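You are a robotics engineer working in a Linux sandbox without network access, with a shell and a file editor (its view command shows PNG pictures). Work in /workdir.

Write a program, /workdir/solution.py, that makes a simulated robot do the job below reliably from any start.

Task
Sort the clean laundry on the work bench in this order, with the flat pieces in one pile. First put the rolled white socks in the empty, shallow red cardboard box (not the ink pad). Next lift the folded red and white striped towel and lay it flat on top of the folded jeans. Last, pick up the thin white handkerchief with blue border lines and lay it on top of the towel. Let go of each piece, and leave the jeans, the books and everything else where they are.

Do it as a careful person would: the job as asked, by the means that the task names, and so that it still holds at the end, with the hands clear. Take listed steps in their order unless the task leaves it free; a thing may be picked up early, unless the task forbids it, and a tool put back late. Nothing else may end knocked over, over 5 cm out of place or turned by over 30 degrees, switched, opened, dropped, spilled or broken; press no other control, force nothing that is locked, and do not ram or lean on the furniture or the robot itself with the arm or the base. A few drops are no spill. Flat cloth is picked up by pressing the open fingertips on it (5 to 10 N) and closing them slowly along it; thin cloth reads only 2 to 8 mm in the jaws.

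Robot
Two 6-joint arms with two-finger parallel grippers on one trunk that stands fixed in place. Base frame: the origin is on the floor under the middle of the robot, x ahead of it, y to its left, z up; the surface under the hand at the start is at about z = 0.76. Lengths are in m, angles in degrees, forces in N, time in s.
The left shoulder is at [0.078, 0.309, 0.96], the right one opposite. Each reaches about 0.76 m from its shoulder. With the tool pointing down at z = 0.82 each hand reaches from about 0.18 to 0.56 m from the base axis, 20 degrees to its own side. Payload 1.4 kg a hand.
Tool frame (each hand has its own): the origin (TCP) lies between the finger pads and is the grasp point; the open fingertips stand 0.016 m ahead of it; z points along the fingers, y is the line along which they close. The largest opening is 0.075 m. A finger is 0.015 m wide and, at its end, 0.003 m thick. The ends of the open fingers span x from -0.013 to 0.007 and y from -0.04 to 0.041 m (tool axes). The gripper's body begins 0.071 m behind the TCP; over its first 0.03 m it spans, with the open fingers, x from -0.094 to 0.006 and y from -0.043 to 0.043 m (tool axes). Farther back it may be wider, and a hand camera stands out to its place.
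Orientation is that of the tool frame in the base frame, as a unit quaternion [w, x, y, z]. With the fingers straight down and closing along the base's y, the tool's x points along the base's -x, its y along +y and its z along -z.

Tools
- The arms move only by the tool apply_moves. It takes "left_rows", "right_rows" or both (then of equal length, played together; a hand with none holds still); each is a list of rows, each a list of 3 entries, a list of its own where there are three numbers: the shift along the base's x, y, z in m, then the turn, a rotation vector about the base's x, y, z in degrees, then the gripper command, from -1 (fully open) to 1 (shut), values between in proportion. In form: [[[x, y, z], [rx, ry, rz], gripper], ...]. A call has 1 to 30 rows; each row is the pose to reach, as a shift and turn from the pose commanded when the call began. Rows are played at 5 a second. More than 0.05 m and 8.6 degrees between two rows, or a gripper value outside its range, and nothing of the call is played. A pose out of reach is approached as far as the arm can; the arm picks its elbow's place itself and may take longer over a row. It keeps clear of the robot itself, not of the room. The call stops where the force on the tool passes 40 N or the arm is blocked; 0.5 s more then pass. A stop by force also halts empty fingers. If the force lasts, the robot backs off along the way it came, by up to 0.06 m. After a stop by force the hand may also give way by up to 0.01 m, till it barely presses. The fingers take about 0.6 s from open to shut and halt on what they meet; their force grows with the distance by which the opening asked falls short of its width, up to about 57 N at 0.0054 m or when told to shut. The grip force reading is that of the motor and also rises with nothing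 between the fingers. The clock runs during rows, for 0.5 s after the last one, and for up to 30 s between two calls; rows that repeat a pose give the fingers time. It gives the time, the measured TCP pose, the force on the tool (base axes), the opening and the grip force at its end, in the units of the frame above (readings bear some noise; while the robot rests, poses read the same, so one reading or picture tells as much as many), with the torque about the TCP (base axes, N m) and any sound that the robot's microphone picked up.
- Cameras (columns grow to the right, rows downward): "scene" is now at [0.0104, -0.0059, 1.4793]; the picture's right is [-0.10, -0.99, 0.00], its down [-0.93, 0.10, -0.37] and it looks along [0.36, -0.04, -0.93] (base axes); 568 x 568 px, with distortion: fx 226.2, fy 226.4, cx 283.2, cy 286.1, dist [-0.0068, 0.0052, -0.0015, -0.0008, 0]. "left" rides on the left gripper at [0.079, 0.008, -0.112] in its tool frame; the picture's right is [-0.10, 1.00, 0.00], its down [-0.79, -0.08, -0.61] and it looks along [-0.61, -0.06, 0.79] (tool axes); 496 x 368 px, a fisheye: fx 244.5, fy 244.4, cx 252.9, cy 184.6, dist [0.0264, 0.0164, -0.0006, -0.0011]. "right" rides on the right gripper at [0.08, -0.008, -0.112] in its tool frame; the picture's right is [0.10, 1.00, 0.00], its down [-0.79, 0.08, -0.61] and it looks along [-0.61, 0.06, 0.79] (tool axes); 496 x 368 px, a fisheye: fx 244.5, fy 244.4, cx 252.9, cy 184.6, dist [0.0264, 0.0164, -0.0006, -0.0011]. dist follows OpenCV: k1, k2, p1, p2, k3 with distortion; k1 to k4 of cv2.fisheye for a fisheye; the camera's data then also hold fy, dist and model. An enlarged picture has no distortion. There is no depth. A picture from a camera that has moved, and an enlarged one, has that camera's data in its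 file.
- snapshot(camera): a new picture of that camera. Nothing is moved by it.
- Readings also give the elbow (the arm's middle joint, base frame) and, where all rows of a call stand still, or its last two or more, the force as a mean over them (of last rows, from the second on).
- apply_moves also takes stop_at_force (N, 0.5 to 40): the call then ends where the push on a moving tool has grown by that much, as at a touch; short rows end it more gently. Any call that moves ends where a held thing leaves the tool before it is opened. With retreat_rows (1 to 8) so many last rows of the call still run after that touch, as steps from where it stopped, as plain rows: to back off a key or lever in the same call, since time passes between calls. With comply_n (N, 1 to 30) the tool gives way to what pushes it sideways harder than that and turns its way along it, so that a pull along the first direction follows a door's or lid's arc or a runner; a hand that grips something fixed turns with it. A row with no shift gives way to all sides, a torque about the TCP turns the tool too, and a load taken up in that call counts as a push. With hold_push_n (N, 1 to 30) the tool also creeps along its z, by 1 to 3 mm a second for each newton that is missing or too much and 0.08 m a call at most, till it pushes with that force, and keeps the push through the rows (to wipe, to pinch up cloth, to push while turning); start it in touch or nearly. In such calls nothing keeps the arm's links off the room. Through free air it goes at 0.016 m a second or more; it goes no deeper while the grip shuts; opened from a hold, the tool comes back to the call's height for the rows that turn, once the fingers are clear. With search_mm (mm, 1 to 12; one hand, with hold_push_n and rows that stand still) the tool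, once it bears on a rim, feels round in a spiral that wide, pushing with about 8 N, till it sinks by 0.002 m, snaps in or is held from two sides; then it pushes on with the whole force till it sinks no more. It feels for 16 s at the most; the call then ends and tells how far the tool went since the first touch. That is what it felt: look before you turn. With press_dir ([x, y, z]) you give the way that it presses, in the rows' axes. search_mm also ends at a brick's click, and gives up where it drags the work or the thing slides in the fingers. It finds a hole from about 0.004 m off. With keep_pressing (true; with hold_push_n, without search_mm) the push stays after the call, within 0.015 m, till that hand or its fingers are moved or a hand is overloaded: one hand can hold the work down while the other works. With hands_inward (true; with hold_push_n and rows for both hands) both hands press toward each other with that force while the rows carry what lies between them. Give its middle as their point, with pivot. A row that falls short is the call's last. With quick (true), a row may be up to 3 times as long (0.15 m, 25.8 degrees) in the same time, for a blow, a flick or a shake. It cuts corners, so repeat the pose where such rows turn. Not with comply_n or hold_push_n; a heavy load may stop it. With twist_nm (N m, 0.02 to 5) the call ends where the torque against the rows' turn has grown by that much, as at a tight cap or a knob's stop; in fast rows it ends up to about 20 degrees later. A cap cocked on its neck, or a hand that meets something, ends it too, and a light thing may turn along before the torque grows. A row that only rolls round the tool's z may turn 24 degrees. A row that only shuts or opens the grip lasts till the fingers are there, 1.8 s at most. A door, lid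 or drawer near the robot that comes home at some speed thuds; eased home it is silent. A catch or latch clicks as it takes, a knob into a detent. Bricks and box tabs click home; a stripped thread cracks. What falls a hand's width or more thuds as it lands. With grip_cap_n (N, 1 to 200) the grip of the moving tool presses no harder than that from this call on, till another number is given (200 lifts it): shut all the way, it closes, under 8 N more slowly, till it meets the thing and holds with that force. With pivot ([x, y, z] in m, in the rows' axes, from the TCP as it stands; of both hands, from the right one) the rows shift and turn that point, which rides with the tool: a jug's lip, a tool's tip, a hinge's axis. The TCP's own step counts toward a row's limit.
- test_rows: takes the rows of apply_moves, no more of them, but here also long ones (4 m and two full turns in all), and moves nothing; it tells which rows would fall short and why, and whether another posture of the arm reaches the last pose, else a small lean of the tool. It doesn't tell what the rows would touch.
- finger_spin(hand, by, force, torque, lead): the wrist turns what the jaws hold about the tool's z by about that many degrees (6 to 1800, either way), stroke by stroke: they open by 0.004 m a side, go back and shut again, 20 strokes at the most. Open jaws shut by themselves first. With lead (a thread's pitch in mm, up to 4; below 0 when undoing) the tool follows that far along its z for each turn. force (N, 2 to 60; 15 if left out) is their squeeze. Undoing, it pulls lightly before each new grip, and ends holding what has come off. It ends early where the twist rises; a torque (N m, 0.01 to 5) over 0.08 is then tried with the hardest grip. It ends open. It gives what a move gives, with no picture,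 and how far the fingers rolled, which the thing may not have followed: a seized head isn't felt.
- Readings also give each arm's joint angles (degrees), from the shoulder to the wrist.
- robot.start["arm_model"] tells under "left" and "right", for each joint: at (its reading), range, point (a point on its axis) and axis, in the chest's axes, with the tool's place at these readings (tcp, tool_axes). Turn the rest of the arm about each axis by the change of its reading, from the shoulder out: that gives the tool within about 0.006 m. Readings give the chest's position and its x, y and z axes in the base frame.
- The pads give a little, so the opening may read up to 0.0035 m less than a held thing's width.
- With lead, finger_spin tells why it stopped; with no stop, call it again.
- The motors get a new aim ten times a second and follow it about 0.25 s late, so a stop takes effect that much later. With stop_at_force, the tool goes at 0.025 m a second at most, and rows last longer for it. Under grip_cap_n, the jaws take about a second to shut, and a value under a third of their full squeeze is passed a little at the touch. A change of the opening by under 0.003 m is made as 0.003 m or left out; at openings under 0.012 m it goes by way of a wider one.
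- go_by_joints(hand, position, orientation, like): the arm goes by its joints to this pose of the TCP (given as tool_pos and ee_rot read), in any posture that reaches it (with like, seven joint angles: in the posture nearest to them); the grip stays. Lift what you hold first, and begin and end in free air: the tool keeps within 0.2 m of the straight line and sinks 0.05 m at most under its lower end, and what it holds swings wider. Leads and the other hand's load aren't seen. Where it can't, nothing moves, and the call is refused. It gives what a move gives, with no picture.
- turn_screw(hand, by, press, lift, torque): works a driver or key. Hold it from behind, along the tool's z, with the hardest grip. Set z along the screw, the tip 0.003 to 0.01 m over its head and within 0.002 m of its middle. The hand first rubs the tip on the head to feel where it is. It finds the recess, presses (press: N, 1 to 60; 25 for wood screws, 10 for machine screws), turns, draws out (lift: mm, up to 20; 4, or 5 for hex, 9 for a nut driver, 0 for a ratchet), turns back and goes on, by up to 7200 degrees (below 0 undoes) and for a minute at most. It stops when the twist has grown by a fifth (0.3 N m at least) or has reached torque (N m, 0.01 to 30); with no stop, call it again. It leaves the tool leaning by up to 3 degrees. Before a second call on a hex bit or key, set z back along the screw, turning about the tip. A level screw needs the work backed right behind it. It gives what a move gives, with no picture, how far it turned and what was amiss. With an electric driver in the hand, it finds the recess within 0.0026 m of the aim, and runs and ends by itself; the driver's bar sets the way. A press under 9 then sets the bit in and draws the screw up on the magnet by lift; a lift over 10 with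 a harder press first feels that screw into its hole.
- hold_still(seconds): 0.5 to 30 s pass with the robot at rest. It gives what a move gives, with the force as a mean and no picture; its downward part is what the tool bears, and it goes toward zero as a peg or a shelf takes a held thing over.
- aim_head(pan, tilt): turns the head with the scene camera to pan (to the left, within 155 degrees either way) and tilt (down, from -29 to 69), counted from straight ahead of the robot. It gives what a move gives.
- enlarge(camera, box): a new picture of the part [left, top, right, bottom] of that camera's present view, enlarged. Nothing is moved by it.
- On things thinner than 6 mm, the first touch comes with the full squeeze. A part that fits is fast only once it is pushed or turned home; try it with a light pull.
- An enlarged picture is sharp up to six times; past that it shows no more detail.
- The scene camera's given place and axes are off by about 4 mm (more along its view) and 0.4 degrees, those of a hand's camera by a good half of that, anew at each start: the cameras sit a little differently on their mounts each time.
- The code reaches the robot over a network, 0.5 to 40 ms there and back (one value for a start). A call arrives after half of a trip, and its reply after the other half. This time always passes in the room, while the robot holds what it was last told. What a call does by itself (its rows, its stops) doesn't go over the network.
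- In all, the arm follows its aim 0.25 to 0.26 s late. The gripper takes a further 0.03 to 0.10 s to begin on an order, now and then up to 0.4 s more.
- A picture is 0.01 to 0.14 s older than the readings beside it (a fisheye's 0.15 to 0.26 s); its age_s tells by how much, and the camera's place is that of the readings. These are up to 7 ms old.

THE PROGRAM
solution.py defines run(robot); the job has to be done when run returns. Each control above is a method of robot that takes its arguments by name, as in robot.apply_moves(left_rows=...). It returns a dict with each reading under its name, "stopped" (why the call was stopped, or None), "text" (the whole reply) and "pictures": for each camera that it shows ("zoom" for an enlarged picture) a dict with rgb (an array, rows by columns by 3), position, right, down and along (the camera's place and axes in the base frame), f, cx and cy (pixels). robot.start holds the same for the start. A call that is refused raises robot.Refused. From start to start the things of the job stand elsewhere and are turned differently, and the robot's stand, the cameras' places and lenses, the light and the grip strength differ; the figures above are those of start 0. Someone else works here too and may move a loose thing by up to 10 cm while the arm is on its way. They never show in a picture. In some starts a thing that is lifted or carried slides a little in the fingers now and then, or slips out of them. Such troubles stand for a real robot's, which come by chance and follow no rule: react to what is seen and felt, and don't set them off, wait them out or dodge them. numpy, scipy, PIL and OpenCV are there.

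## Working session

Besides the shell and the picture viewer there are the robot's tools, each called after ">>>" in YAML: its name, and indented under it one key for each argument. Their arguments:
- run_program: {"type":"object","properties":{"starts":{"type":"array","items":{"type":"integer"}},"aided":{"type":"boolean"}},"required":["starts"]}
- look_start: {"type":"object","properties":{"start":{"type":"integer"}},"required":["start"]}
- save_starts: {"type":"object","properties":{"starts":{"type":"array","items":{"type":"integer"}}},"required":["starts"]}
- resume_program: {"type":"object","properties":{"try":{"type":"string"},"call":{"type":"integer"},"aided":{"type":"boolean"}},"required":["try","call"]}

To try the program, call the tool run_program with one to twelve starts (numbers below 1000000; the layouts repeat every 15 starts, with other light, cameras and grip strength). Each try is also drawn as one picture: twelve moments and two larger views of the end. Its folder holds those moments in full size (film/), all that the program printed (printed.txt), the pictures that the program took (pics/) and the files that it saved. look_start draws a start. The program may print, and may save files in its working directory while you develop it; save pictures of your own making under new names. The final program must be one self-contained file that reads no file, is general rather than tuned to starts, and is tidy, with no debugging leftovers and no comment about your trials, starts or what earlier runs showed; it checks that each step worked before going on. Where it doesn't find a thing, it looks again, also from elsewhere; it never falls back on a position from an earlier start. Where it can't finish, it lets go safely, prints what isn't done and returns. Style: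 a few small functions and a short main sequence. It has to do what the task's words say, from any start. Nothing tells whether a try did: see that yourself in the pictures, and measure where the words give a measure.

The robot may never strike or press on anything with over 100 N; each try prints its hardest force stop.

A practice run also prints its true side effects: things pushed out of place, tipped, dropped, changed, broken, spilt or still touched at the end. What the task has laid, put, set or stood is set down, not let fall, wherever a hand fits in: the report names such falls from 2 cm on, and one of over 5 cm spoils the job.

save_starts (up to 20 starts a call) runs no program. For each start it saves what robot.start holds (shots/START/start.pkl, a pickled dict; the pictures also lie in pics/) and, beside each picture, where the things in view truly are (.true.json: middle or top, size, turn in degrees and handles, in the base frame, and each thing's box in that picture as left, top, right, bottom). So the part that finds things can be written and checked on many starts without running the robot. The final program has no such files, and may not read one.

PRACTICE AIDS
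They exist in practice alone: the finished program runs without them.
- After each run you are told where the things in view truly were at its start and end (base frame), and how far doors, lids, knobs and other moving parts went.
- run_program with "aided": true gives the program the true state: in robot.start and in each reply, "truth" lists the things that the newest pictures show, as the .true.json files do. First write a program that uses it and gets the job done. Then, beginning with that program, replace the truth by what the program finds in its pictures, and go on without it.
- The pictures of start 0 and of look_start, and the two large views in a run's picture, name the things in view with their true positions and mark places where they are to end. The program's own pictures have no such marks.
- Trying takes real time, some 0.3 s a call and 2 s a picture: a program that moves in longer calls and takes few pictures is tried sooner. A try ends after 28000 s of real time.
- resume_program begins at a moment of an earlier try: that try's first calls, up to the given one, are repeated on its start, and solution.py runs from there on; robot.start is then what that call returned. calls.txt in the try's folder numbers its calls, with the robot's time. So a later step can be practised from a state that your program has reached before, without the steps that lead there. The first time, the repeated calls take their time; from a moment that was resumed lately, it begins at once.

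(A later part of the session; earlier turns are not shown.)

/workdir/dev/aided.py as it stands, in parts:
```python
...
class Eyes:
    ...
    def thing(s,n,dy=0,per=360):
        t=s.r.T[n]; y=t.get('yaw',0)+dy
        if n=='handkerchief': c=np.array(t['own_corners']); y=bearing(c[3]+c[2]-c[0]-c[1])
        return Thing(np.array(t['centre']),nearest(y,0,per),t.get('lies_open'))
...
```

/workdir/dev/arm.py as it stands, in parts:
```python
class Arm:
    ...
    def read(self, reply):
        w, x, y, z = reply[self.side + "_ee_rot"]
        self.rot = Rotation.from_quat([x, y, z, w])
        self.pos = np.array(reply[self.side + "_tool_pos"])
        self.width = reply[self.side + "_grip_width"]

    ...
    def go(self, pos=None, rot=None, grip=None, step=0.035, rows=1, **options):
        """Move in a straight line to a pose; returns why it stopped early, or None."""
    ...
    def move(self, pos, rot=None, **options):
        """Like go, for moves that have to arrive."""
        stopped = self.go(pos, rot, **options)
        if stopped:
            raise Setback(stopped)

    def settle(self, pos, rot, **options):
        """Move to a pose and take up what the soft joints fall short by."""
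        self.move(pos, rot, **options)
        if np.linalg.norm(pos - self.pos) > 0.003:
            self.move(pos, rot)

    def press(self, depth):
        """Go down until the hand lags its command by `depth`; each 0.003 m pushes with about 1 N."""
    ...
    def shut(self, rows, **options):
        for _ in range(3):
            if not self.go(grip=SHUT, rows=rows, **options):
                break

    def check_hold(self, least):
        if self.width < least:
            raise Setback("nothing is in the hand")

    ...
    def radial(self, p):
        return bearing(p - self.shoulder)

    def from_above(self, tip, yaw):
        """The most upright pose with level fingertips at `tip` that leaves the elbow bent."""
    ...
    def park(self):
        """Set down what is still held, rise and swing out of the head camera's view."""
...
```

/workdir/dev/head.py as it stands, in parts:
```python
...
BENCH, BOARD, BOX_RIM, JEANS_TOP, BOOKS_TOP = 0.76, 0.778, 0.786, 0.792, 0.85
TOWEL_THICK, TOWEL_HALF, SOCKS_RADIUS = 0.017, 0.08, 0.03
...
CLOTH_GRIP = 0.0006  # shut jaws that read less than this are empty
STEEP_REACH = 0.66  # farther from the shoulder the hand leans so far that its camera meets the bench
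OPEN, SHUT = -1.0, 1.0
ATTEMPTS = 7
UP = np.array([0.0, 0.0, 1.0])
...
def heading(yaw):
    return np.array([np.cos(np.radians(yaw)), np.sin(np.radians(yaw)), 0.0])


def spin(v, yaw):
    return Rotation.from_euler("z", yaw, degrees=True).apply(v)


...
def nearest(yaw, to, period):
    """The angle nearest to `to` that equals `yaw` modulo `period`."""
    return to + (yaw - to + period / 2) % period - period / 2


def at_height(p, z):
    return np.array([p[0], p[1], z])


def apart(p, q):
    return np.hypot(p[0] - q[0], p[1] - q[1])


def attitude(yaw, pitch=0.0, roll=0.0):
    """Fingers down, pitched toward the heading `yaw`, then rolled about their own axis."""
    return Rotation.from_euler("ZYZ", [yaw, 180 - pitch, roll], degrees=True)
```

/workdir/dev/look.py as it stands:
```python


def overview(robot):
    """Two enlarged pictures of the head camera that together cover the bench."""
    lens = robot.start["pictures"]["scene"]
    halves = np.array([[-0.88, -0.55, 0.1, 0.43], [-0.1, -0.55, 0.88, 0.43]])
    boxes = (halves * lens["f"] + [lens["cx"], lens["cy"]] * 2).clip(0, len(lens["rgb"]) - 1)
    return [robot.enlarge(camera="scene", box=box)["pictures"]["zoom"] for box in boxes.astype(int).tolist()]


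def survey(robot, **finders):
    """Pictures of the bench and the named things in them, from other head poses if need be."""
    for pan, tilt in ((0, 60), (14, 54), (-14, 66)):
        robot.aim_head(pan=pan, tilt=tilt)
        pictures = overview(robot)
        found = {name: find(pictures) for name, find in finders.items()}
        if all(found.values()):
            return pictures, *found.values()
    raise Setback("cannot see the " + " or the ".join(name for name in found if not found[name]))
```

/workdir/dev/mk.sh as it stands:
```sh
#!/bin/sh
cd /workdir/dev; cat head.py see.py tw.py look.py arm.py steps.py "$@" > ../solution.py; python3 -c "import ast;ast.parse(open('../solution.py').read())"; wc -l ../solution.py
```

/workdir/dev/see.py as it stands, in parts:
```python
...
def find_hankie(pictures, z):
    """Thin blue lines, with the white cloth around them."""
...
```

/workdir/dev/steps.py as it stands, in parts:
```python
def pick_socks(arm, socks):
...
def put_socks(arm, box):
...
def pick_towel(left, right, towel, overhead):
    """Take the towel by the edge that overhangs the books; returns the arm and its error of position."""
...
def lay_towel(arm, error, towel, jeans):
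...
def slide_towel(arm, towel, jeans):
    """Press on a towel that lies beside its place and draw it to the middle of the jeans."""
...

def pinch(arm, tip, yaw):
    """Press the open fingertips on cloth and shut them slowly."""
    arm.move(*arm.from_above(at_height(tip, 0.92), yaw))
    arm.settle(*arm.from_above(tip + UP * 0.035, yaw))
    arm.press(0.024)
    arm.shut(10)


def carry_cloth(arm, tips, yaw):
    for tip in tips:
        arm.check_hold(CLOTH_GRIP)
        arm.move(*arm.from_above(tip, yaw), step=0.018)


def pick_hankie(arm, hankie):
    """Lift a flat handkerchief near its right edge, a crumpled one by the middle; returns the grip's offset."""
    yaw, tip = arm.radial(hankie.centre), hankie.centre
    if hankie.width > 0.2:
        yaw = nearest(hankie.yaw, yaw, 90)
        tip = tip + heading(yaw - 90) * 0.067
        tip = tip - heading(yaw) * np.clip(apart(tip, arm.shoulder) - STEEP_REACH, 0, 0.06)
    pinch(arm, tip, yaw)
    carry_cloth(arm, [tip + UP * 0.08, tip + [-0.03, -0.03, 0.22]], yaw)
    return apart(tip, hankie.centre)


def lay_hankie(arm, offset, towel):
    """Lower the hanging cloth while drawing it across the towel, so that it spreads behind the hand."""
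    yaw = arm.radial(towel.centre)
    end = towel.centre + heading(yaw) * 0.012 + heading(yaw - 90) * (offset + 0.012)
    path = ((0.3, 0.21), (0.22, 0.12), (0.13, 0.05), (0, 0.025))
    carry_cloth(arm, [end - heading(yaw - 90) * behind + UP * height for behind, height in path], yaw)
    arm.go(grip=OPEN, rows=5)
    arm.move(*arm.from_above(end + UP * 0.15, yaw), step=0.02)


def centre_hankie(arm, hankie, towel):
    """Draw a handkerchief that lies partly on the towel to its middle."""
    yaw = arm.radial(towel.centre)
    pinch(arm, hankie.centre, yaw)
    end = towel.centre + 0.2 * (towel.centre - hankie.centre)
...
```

>>> run_program:
  starts: [74,60,61,62,63,64]
  aided: true

```text
start 74: the program ran to its end; ended at 130 s after 86 calls; force stops 0; side effects: none; picture: runs/018_start74/film.png
truly, at the start (base frame, m): rolled socks middle [0.444, 0.427, 0.79], turned -163.0 degrees; red box top [0.337, 0.19, 0.764], turned 134.0 degrees; folded tea towel middle [0.422, -0.402, 0.858], turned -92.0 degrees; folded jeans middle [0.379, -0.117, 0.776], turned -91.0 degrees; handkerchief middle [0.642, 0.213, 0.779], its own corners [[0.522, 0.342, 0.779], [0.515, 0.094, 0.78], [0.763, 0.089, 0.779], [0.771, 0.331, 0.781]], 100% lying open; book middle [0.433, -0.393, 0.835], turned -92.0 degrees; book middle [0.433, -0.393, 0.805], turned -92.0 degrees; book middle [0.433, -0.393, 0.775], turned -92.0 degrees; red card box middle [0.337, 0.19, 0.773], turned 134.0 degrees; right bench drawer middle [0.422, -0.378, 0.645], slid to 0.0 (shut 0.0, open 0.32)
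truly, at the end (base frame, m): rolled socks middle [0.444, 0.427, 0.79], turned -163.0 degrees; red box top [0.337, 0.19, 0.764], turned 134.0 degrees; folded tea towel middle [0.422, -0.402, 0.858], turned -92.0 degrees; folded jeans middle [0.379, -0.117, 0.776], turned -91.0 degrees; handkerchief middle [0.657, 0.172, 0.781], its own corners [[0.538, 0.286, 0.779], [0.58, 0.048, 0.772], [0.763, 0.054, 0.778], [0.756, 0.297, 0.781]], 83% lying open; recipe card middle [0.279, -0.607, 0.761], turned -92.0 degrees; book middle [0.433, -0.393, 0.835], turned -92.0 degrees; book middle [0.433, -0.393, 0.805], turned -92.0 degrees; recipe card middle [0.384, -0.612, 0.761], turned -92.0 degrees; book middle [0.433, -0.393, 0.775], turned -92.0 degrees; cassette middle [0.522, -0.547, 0.764], turned -102.0 degrees; red card box middle [0.337, 0.19, 0.773], turned 134.0 degrees; cassette middle [0.512, -0.677, 0.764], turned -84.0 degrees; right bench drawer middle [0.422, -0.378, 0.645], slid to 0.0 (shut 0.0, open 0.32)
truly, parts that move: right bench drawer slides from 0 (shut) to 320 (open) mm: 0 at the start, 0 to 0 on the way, 0 at the end; iron heat dial turns from 0 (shut) to 270 (open) degrees: 0 at the start, 0 to 0 on the way, 0 at the end; left bench drawer slides from 0 (shut) to 320 (open) mm: 0 at the start, 0 to 0 on the way, 0 at the end

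start 60: the program ran to its end; ended at 135 s after 87 calls; force stops 0; side effects: none; picture: runs/018_start60/film.png
truly, at the start (base frame, m): rolled socks middle [0.379, 0.4, 0.79], turned -140.0 degrees; red box top [0.373, 0.214, 0.764], turned -162.0 degrees; folded tea towel middle [0.416, -0.457, 0.858], turned -90.0 degrees; folded jeans middle [0.444, -0.179, 0.776], turned 95.0 degrees; handkerchief middle [0.607, 0.167, 0.779], its own corners [[0.481, 0.291, 0.779], [0.485, 0.042, 0.78], [0.733, 0.049, 0.779], [0.73, 0.29, 0.781]], 100% lying open; book middle [0.426, -0.448, 0.835], turned -90.0 degrees; book middle [0.426, -0.448, 0.805], turned -90.0 degrees; book middle [0.426, -0.448, 0.775], turned -90.0 degrees; red card box middle [0.373, 0.214, 0.773], turned -162.0 degrees; rubber stamp middle [0.675, -0.357, 0.799], turned -90.0 degrees; right bench drawer middle [0.415, -0.434, 0.645], slid to 0.0 (shut 0.0, open 0.32); iron middle [0.68, 0.408, 0.921], turned -98.0 degrees; iron heat dial middle [0.68, 0.404, 0.909], turned to 0.0 degrees (shut 0.0, open 270.0); sponge middle [0.704, -0.107, 0.776]; table ironing board middle [0.606, 0.268, 0.769], turned -90.0 degrees
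truly, at the end (base frame, m): rolled socks middle [0.379, 0.4, 0.79], turned -140.0 degrees; red box top [0.373, 0.214, 0.764], turned -162.0 degrees; folded tea towel middle [0.416, -0.457, 0.858], turned -90.0 degrees; folded jeans middle [0.444, -0.179, 0.776], turned 95.0 degrees; handkerchief middle [0.62, 0.149, 0.781], its own corners [[0.481, 0.251, 0.779], [0.557, 0.021, 0.78], [0.73, 0.028, 0.779], [0.729, 0.276, 0.781]], 87% lying open; book middle [0.426, -0.448, 0.835], turned -90.0 degrees; book middle [0.426, -0.448, 0.805], turned -90.0 degrees; recipe card middle [0.282, -0.669, 0.761], turned -90.0 degrees; book middle [0.426, -0.448, 0.775], turned -90.0 degrees; recipe card middle [0.387, -0.669, 0.761], turned -90.0 degrees; cassette middle [0.522, -0.598, 0.764], turned -100.0 degrees; red card box middle [0.373, 0.214, 0.773], turned -162.0 degrees; right bench drawer middle [0.415, -0.434, 0.645], slid to 0.0 (shut 0.0, open 0.32)
truly, parts that move: right bench drawer slides from 0 (shut) to 320 (open) mm: 0 at the start, 0 to 0 on the way, 0 at the end; iron heat dial turns from 0 (shut) to 270 (open) degrees: 0 at the start, 0 to 0 on the way, 0 at the end; left bench drawer slides from 0 (shut) to 320 (open) mm: 0 at the start, 0 to 0 on the way, 0 at the end

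start 61: the program ran to its end; ended at 121 s after 86 calls; force stops 0; side effects: none; picture: runs/018_start61/film.png
truly, at the start (base frame, m): rolled socks middle [0.288, 0.479, 0.79], turned 70.0 degrees; red box top [0.278, 0.299, 0.764], turned 99.0 degrees; folded tea towel middle [0.449, -0.309, 0.858], turned -87.0 degrees; folded jeans middle [0.47, 0.002, 0.776], turned -87.0 degrees; handkerchief middle [0.606, 0.325, 0.779], its own corners [[0.474, 0.442, 0.779], [0.491, 0.194, 0.78], [0.739, 0.214, 0.779], [0.723, 0.455, 0.781]], 100% lying open; red card box middle [0.278, 0.299, 0.773], turned 99.0 degrees; book middle [0.458, -0.299, 0.835], turned -87.0 degrees; book middle [0.458, -0.299, 0.805], turned -87.0 degrees; book middle [0.458, -0.299, 0.775], turned -87.0 degrees; right bench drawer middle [0.446, -0.285, 0.645], slid to 0.0 (shut 0.0, open 0.32)
truly, at the end (base frame, m): rolled socks middle [0.288, 0.479, 0.79], turned 70.0 degrees; red box top [0.278, 0.299, 0.764], turned 99.0 degrees; folded tea towel middle [0.449, -0.309, 0.858], turned -87.0 degrees; folded jeans middle [0.47, 0.002, 0.776], turned -87.0 degrees; handkerchief middle [0.617, 0.28, 0.781], its own corners [[0.474, 0.378, 0.779], [0.549, 0.15, 0.763], [0.737, 0.17, 0.768], [0.72, 0.413, 0.781]], 89% lying open; recipe card middle [0.327, -0.528, 0.761], turned -87.0 degrees; red card box middle [0.278, 0.299, 0.773], turned 99.0 degrees; recipe card middle [0.431, -0.521, 0.761], turned -87.0 degrees; book middle [0.458, -0.299, 0.835], turned -87.0 degrees; book middle [0.458, -0.299, 0.805], turned -87.0 degrees; book middle [0.458, -0.299, 0.775], turned -87.0 degrees; cassette middle [0.562, -0.443, 0.764], turned -97.0 degrees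; cassette middle [0.565, -0.573, 0.764], turned -79.0 degrees; left bench drawer middle [0.41, 0.324, 0.645], slid to 0.0 (shut 0.0, open 0.32)
truly, parts that move: right bench drawer slides from 0 (shut) to 320 (open) mm: 0 at the start, 0 to 0 on the way, 0 at the end; iron heat dial turns from 0 (shut) to 270 (open) degrees: 0 at the start, 0 to 0 on the way, 0 at the end; left bench drawer slides from 0 (shut) to 320 (open) mm: 0 at the start, 0 to 0 on the way, 0 at the end

start 62: the program ran to its end; ended at 139 s after 85 calls; force stops 0; side effects: none; picture: runs/018_start62/film.png
truly, at the start (base frame, m): rolled socks middle [0.428, 0.284, 0.79], turned -115.0 degrees; red box top [0.414, 0.122, 0.764], turned -7.0 degrees; folded tea towel middle [0.494, -0.467, 0.858], turned -91.0 degrees; folded jeans middle [0.533, -0.17, 0.776], turned -96.0 degrees; handkerchief middle [0.705, 0.15, 0.779], its own corners [[0.583, 0.278, 0.779], [0.58, 0.029, 0.78], [0.828, 0.028, 0.779], [0.832, 0.27, 0.781]], 100% lying open; red card box middle [0.414, 0.122, 0.773], turned -7.0 degrees; book middle [0.505, -0.459, 0.835], turned -91.0 degrees; book middle [0.505, -0.459, 0.805], turned -91.0 degrees; book middle [0.505, -0.459, 0.775], turned -91.0 degrees
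truly, at the end (base frame, m): rolled socks middle [0.428, 0.284, 0.79], turned -115.0 degrees; red box top [0.414, 0.122, 0.764], turned -7.0 degrees; folded tea towel middle [0.494, -0.467, 0.858], turned -91.0 degrees; folded jeans middle [0.533, -0.17, 0.776], turned -96.0 degrees; handkerchief middle [0.708, 0.11, 0.78], its own corners [[0.562, 0.202, 0.779], [0.662, -0.013, 0.779], [0.837, 0.002, 0.779], [0.807, 0.249, 0.781]], 90% lying open; book middle [0.505, -0.459, 0.835], turned -91.0 degrees; recipe card middle [0.354, -0.675, 0.761], turned -91.0 degrees; book middle [0.505, -0.459, 0.805], turned -91.0 degrees; book middle [0.505, -0.459, 0.775], turned -91.0 degrees; recipe card middle [0.459, -0.678, 0.761], turned -91.0 degrees
truly, parts that move: iron heat dial turns from 0 (shut) to 270 (open) degrees: 0 at the start, 0 to 0 on the way, 0 at the end; left bench drawer slides from 0 (shut) to 320 (open) mm: 0 at the start, 0 to 0 on the way, 0 at the end

start 63: the program ran to its end; ended at 140 s after 89 calls; force stops 0; side effects: none; picture: runs/018_start63/film.png
truly, at the start (base frame, m): rolled socks middle [0.24, 0.423, 0.79], turned 92.0 degrees; red box top [0.367, 0.279, 0.764], turned 5.0 degrees; folded tea towel middle [0.402, -0.286, 0.858], turned -89.0 degrees; folded jeans middle [0.36, -0.016, 0.776], turned -84.0 degrees; handkerchief middle [0.588, 0.34, 0.779], its own corners [[0.461, 0.462, 0.779], [0.467, 0.214, 0.78], [0.715, 0.223, 0.779], [0.71, 0.464, 0.781]], 100% lying open; red card box middle [0.367, 0.279, 0.773], turned 5.0 degrees; book middle [0.412, -0.277, 0.835], turned -89.0 degrees; book middle [0.412, -0.277, 0.805], turned -89.0 degrees; book middle [0.412, -0.277,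 0.775], turned -89.0 degrees; left bench drawer middle [0.391, 0.348, 0.645], slid to 0.0 (shut 0.0, open 0.32); table ironing board middle [0.586, 0.441, 0.769], turned -89.0 degrees; right bench drawer middle [0.401, -0.262, 0.645], slid to 0.0 (shut 0.0, open 0.32); sponge middle [0.687, 0.067, 0.776]
truly, at the end (base frame, m): rolled socks middle [0.24, 0.423, 0.79], turned 92.0 degrees; red box top [0.367, 0.279, 0.764], turned 5.0 degrees; folded tea towel middle [0.402, -0.286, 0.858], turned -89.0 degrees; folded jeans middle [0.36, -0.016, 0.776], turned -84.0 degrees; handkerchief middle [0.599, 0.3, 0.783], its own corners [[0.473, 0.399, 0.779], [0.532, 0.174, 0.776], [0.698, 0.195, 0.779], [0.688, 0.422, 0.781]], 75% lying open; recipe card middle [0.271, -0.499, 0.761], turned -89.0 degrees; recipe card middle [0.376, -0.498, 0.761], turned -89.0 degrees; book middle [0.412, -0.277, 0.835], turned -89.0 degrees; book middle [0.412, -0.277, 0.805], turned -89.0 degrees; red card box middle [0.367, 0.279, 0.773], turned 5.0 degrees; book middle [0.412, -0.277, 0.775], turned -89.0 degrees; cassette middle [0.506, -0.556, 0.764], turned -81.0 degrees; cassette middle [0.509, -0.426, 0.764], turned -99.0 degrees; eject key middle [0.541, -0.779, 0.905], slid to -0.0 (shut 0.0, open 0.008); table ironing board middle [0.586, 0.441, 0.769], turned -89.0 degrees
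truly, parts that move: left bench drawer slides from 0 (shut) to 320 (open) mm: 0 at the start, 0 to 0 on the way, 0 at the end; right bench drawer slides from 0 (shut) to 320 (open) mm: 0 at the start, 0 to 0 on the way, 0 at the end; eject key slides from 0 (shut) to 8 (open) mm: -0 at the start, -0 to -0 on the way, -0 at the end; iron heat dial turns from 0 (shut) to 270 (open) degrees: 0 at the start, 0 to 0 on the way, 0 at the end

start 64: the program ran to its end; ended at 125 s after 86 calls; force stops 0; side effects: none; picture: runs/018_start64/film.png
truly, at the start (base frame, m): rolled socks middle [0.382, 0.45, 0.79], turned 91.0 degrees; red box top [0.301, 0.178, 0.764], turned 63.0 degrees; folded tea towel middle [0.366, -0.39, 0.858], turned -95.0 degrees; folded jeans middle [0.432, -0.086, 0.776], turned -95.0 degrees; handkerchief middle [0.613, 0.214, 0.779], its own corners [[0.499, 0.349, 0.779], [0.481, 0.101, 0.78], [0.728, 0.085, 0.779], [0.747, 0.326, 0.781]], 100% lying open; book middle [0.377, -0.382, 0.835], turned -95.0 degrees; book middle [0.377, -0.382, 0.805], turned -95.0 degrees; book middle [0.377, -0.382, 0.775], turned -95.0 degrees; red card box middle [0.301, 0.178, 0.773], turned 63.0 degrees; right bench drawer middle [0.367, -0.366, 0.645], slid to 0.0 (shut 0.0, open 0.32); rubber stamp middle [0.633, -0.314, 0.799], turned -95.0 degrees; left bench drawer middle [0.419, 0.241, 0.645], slid to 0.0 (shut 0.0, open 0.32); table ironing board middle [0.622, 0.314, 0.769], turned -95.0 degrees; sponge middle [0.684, -0.067, 0.776]
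truly, at the end (base frame, m): rolled socks middle [0.382, 0.45, 0.79], turned 91.0 degrees; red box top [0.301, 0.178, 0.764], turned 63.0 degrees; folded tea towel middle [0.366, -0.39, 0.858], turned -95.0 degrees; folded jeans middle [0.432, -0.086, 0.776], turned -95.0 degrees; handkerchief middle [0.629, 0.197, 0.782], its own corners [[0.498, 0.306, 0.779], [0.554, 0.065, 0.78], [0.715, 0.075, 0.779], [0.747, 0.313, 0.781]], 85% lying open; book middle [0.377, -0.382, 0.835], turned -95.0 degrees; recipe card middle [0.213, -0.589, 0.761], turned -95.0 degrees; book middle [0.377, -0.382, 0.805], turned -95.0 degrees; recipe card middle [0.318, -0.598, 0.761], turned -95.0 degrees; book middle [0.377, -0.382, 0.775], turned -95.0 degrees; cassette middle [0.458, -0.54, 0.764], turned -105.0 degrees; cassette middle [0.442, -0.669, 0.764], turned -87.0 degrees; red card box middle [0.301, 0.178, 0.773], turned 63.0 degrees; disc player play key middle [0.589, -0.536, 0.801], slid to -0.0 (shut 0.0, open 0.002); disc player skip key middle [0.587, -0.565, 0.801], slid to -0.0 (shut 0.0, open 0.002); cassette middle [0.532, -0.672, 0.764], turned -100.0 degrees
truly, parts that move: right bench drawer slides from 0 (shut) to 320 (open) mm: 0 at the start, 0 to 0 on the way, 0 at the end; left bench drawer slides from 0 (shut) to 320 (open) mm: 0 at the start, 0 to 0 on the way, 0 at the end; disc player play key slides from 0 (shut) to 2 (open) mm: -0 at the start, -0 to -0 on the way, -0 at the end; disc player skip key slides from 0 (shut) to 2 (open) mm: -0 at the start, -0 to -0 on the way, -0 at the end; iron heat dial turns from 0 (shut) to 270 (open) degrees: 0 at the start, 0 to 0 on the way, 0 at the end
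```

```bash
cd /workdir/runs; tail -n 20 018_*/out.txt
```

```text
==> 018_start60/out.txt <==
L8 g-1: w=1.7 was1.0 dy=-7 tx=-0.32 fz=7.9 dz=-4.4
L-4 g-1: w=1.4 was0.97 dy=-12 tx=0.17 fz=4.4 dz=-3.5
L4 g-1: w=2.0 was0.91 dy=-4 tx=-0.39 fz=10.6 dz=-2.2
L8 g-0.25: w=0.7 was0.89 dy=-3 tx=-0.29 fz=8.8 dz=-3.0
L0 g-0.25: w=2.0 was0.88 dy=-1 tx=0.08 fz=3.4 dz=-0.9
L4 g-0.25: w=1.4 was0.88 dy=-2 tx=-0.24 fz=8.1 dz=-1.0
L-4 g-0.25: w=1.4 was0.87 dy=-1 tx=0.07 fz=4.4 dz=-2.3

==> 018_start61/out.txt <==
L8 g-1: w=2.0 was1.0 dy=-7 tx=-0.37 fz=10.1 dz=-4.5
L-4 g-1: w=1.8 was0.96 dy=-19 tx=0.08 fz=5.3 dz=-1.0
L4 g-1: w=2.5 was0.87 dy=-17 tx=-0.34 fz=11.2 dz=-2.8
L8 g-0.25: w=1.8 was0.86 dy=-5 tx=-0.26 fz=11.6 dz=-2.6
L0 g-0.25: w=1.8 was0.88 dy=-2 tx=0.05 fz=3.8 dz=0.2
L4 g-0.25: w=2.0 was0.89 dy=-5 tx=-0.27 fz=11.6 dz=-1.4
L-4 g-0.25: w=2.0 was0.87 dy=-2 tx=0.07 fz=3.5 dz=-1.0

==> 018_start62/out.txt <==
L8 g-1: w=1.8 was1.0 dy=-4 tx=-0.1 fz=4.0 dz=-5.4
L-4 g-1: w=1.5 was0.98 dy=-4 tx=0.08 fz=2.9 dz=-2.2
L4 g-1: w=2.0 was0.92 dy=-2 tx=-0.14 fz=4.0 dz=-2.6
L8 g-0.25: w=2.2 was0.92 dy=-2 tx=-0.09 fz=4.4 dz=-3.0
L0 g-0.25: w=2.2 was0.92 dy=-13 tx=0.03 fz=1.5 dz=0.3
L4 g-0.25: w=2.2 was0.9 dy=-9 tx=-0.14 fz=5.4 dz=-1.5
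L-4 g-0.25: w=2.2 was0.9 dy=-8 tx=0.05 fz=3.7 dz=-1.3

==> 018_start63/out.txt <==
L8 g-1: w=1.5 was1.0 dy=-9 tx=-0.41 fz=11.7 dz=-3.5
L-4 g-1: w=2.0 was0.92 dy=-20 tx=0.2 fz=4.8 dz=-2.7
L4 g-1: w=2.9 was0.8 dy=-19 tx=-0.26 fz=6.9 dz=-0.6
L8 g-0.25: w=1.5 was0.71 dy=-6 tx=-0.31 fz=10.2 dz=-2.5
L0 g-0.25: w=1.5 was0.72 dy=-2 tx=0.12 fz=6.3 dz=-0.6
L4 g-0.25: w=1.5 was0.73 dy=-3 tx=-0.37 fz=11.0 dz=-1.0
L-4 g-0.25: w=1.8 was0.73 dy=-3 tx=0.18 fz=6.7 dz=-1.8

==> 018_start64/out.txt <==
L8 g-1: w=1.5 was1.0 dy=-7 tx=-0.24 fz=8.0 dz=-3.3
L-4 g-1: w=1.5 was0.96 dy=-8 tx=0.11 fz=5.0 dz=-3.4
L4 g-1: w=2.2 was0.91 dy=-2 tx=-0.26 fz=9.0 dz=-1.1
L8 g-0.25: w=1.4 was0.82 dy=-5 tx=-0.32 fz=9.1 dz=-1.3
L0 g-0.25: w=1.8 was0.86 dy=-2 tx=0.04 fz=3.7 dz=-0.8
L4 g-0.25: w=1.7 was0.86 dy=-3 tx=-0.2 fz=9.1 dz=-0.2
L-4 g-0.25: w=2.0 was0.85 dy=-2 tx=0.08 fz=5.1 dz=-2.1

==> 018_start74/out.txt <==
L8 g-1: w=1.7 was1.0 dy=-8 tx=-0.22 fz=6.9 dz=-2.3
L-4 g-1: w=1.5 was0.97 dy=-4 tx=0.12 fz=3.7 dz=-4.1
L4 g-1: w=2.7 was0.91 dy=-26 tx=-0.16 fz=5.2 dz=-0.4
L8 g-0.25: w=2.5 was0.77 dy=-6 tx=-0.32 fz=10.0 dz=-1.4
L0 g-0.25: w=1.7 was0.8 dy=-3 tx=0.01 fz=2.4 dz=-1.9
L4 g-0.25: w=2.0 was0.82 dy=-2 tx=-0.25 fz=9.1 dz=-0.1
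L-4 g-0.25: w=2.1 was0.81 dy=-2 tx=0.05 fz=4.7 dz=-2.9
```

```bash
cd /workdir/dev; python3 - <<'E'
s=open('steps.py').read()
a=s.index('def pinch(')
s=s[:a]+'''def pinch(arm, tip, yaw):
    """Press the open fingertips on cloth and shut them; the right one leads, to push up a fold."""
    arm.move(*arm.from_above(at_height(tip, 0.92), yaw))
    pos, rot = arm.from_above(tip + UP * 0.037, yaw)
    arm.settle(pos, Rotation.from_rotvec(heading(yaw) * 6, degrees=True) * rot)
    arm.press(0.024)
    arm.shut(10)


def carry_cloth(arm, tips, yaw):
    for tip in tips:
        arm.check_hold(CLOTH_GRIP)
        arm.move(*arm.from_above(tip, yaw), step=0.018)


def set_cloth_down(arm, tips, yaw):
    carry_cloth(arm, tips, yaw)
    arm.go(grip=OPEN, rows=5)
    arm.move(*arm.from_above(tips[-1] + UP * 0.12, yaw), step=0.02)


def pick_hankie(arm, hankie):
    """Lift a flat handkerchief near its right edge, a crumpled one by the middle; returns the grip's offset."""
    yaw, tip = arm.radial(hankie.centre), hankie.centre
    if hankie.width > 0.2:
        yaw = nearest(hankie.yaw, yaw, 90)
        tip = tip + heading(yaw - 90) * 0.067
        tip = tip - heading(yaw) * np.clip(apart(tip, arm.shoulder) - STEEP_REACH, 0, 0.06)
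    pinch(arm, tip, yaw)
    carry_cloth(arm, [tip + UP * 0.08, tip + [-0.03, -0.03, 0.22]], yaw)
    return apart(tip, hankie.centre)


def lay_hankie(arm, offset, towel):
    """Lower the hanging cloth while drawing it across the towel, so that it spreads behind the hand."""
    yaw = arm.radial(towel.centre)
    end = towel.centre + heading(yaw) * 0.012 + heading(yaw - 90) * (1.2 * offset + 0.008)
    slope = ((0.3, 0.21), (0.22, 0.12), (0.13, 0.05), (0, 0.025))
    set_cloth_down(arm, [end - heading(yaw - 90) * behind + UP * height for behind, height in slope], yaw)


def centre_hankie(arm, hankie, towel):
    """Draw a handkerchief that lies partly on the towel to the towel's middle."""
    yaw = arm.radial(towel.centre)
    pinch(arm, hankie.centre, yaw)
    set_cloth_down(arm, [hankie.centre + UP * 0.03, towel.centre + UP * 0.03], yaw)


class Job:
    """Each step looks whether its piece lies in place and tells; if not, and if it may act, it makes one attempt."""

    def __init__(self, robot):
        self.robot, self.left, self.right = robot, Arm(robot, "left"), Arm(robot, "right")
        self.towel = None

    def socks_into_box(self, act):
        _, socks, box = survey(self.robot, socks=find_socks, box=find_box)
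        done = lies_within(socks, box, 0.045, 0.033)
        if act and not done:
            pick_socks(self.left, socks)
            put_socks(self.left, box)
        return done

    def towel_onto_jeans(self, act):
        pictures, towel, jeans = survey(self.robot, towel=find_towel, jeans=find_jeans)
        self.towel, done = towel, lies_within(towel, jeans, 0.07, 0.04)
        if act and not done:
            if lies_within(towel, jeans, 0.17, 0.2):
                slide_towel(self.right, towel, jeans)
            else:
                lay_towel(*pick_towel(self.left, self.right, towel, pictures), towel, jeans)
        return done

    def hankie_onto_towel(self, act):
        _, hankie = survey(self.robot, handkerchief=self.locate_hankie)
        distance = apart(hankie.centre, self.towel.centre)
        if act and distance > 0.12:
            lay_hankie(self.left, pick_hankie(self.left, hankie), self.towel)
        elif act and distance > 0.04:
            centre_hankie(self.left, hankie, self.towel)
        return distance <= 0.04

    def locate_hankie(self, pictures):
        hankie = find_hankie(pictures, JEANS_TOP + TOWEL_THICK)
        return hankie if hankie and apart(hankie.centre, self.towel.centre) < 0.15 else find_hankie(pictures, BOARD)

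    def complete(self, step):
        for attempt in range(ATTEMPTS + 1):
            try:
                self.left.park()
                self.right.park()
                if step(act=attempt < ATTEMPTS):
                    return True
            except (Setback, self.robot.Refused) as reason:
                print("Attempt given up:", reason)
        return False


def run(robot):
    job = Job(robot)
    todo = {"socks into the box": job.socks_into_box,
            "towel onto the jeans": job.towel_onto_jeans,
            "handkerchief onto the towel": job.hankie_onto_towel}
    for name, step in list(todo.items()):
        if not job.complete(step):
            print("Not done:", ", ".join(todo))
            return
        del todo[name]
    print("The laundry is sorted.")
'''
open('steps.py','w').write(s)
h=open('head.py').read()
h=h.replace('''def attitude(''','''def lies_within(thing, place, along, across):
    """Whether the thing's middle is that near to the place's, along and across the place."""
    return all(abs(spin(thing.centre - place.centre, -place.yaw)[:2]) < [along, across])


def attitude(''').replace("ATTEMPTS = 7","ATTEMPTS = 6")
open('head.py','w').write(h)
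E
sh mk.sh spy.py
```

```text
556 ../solution.py
```

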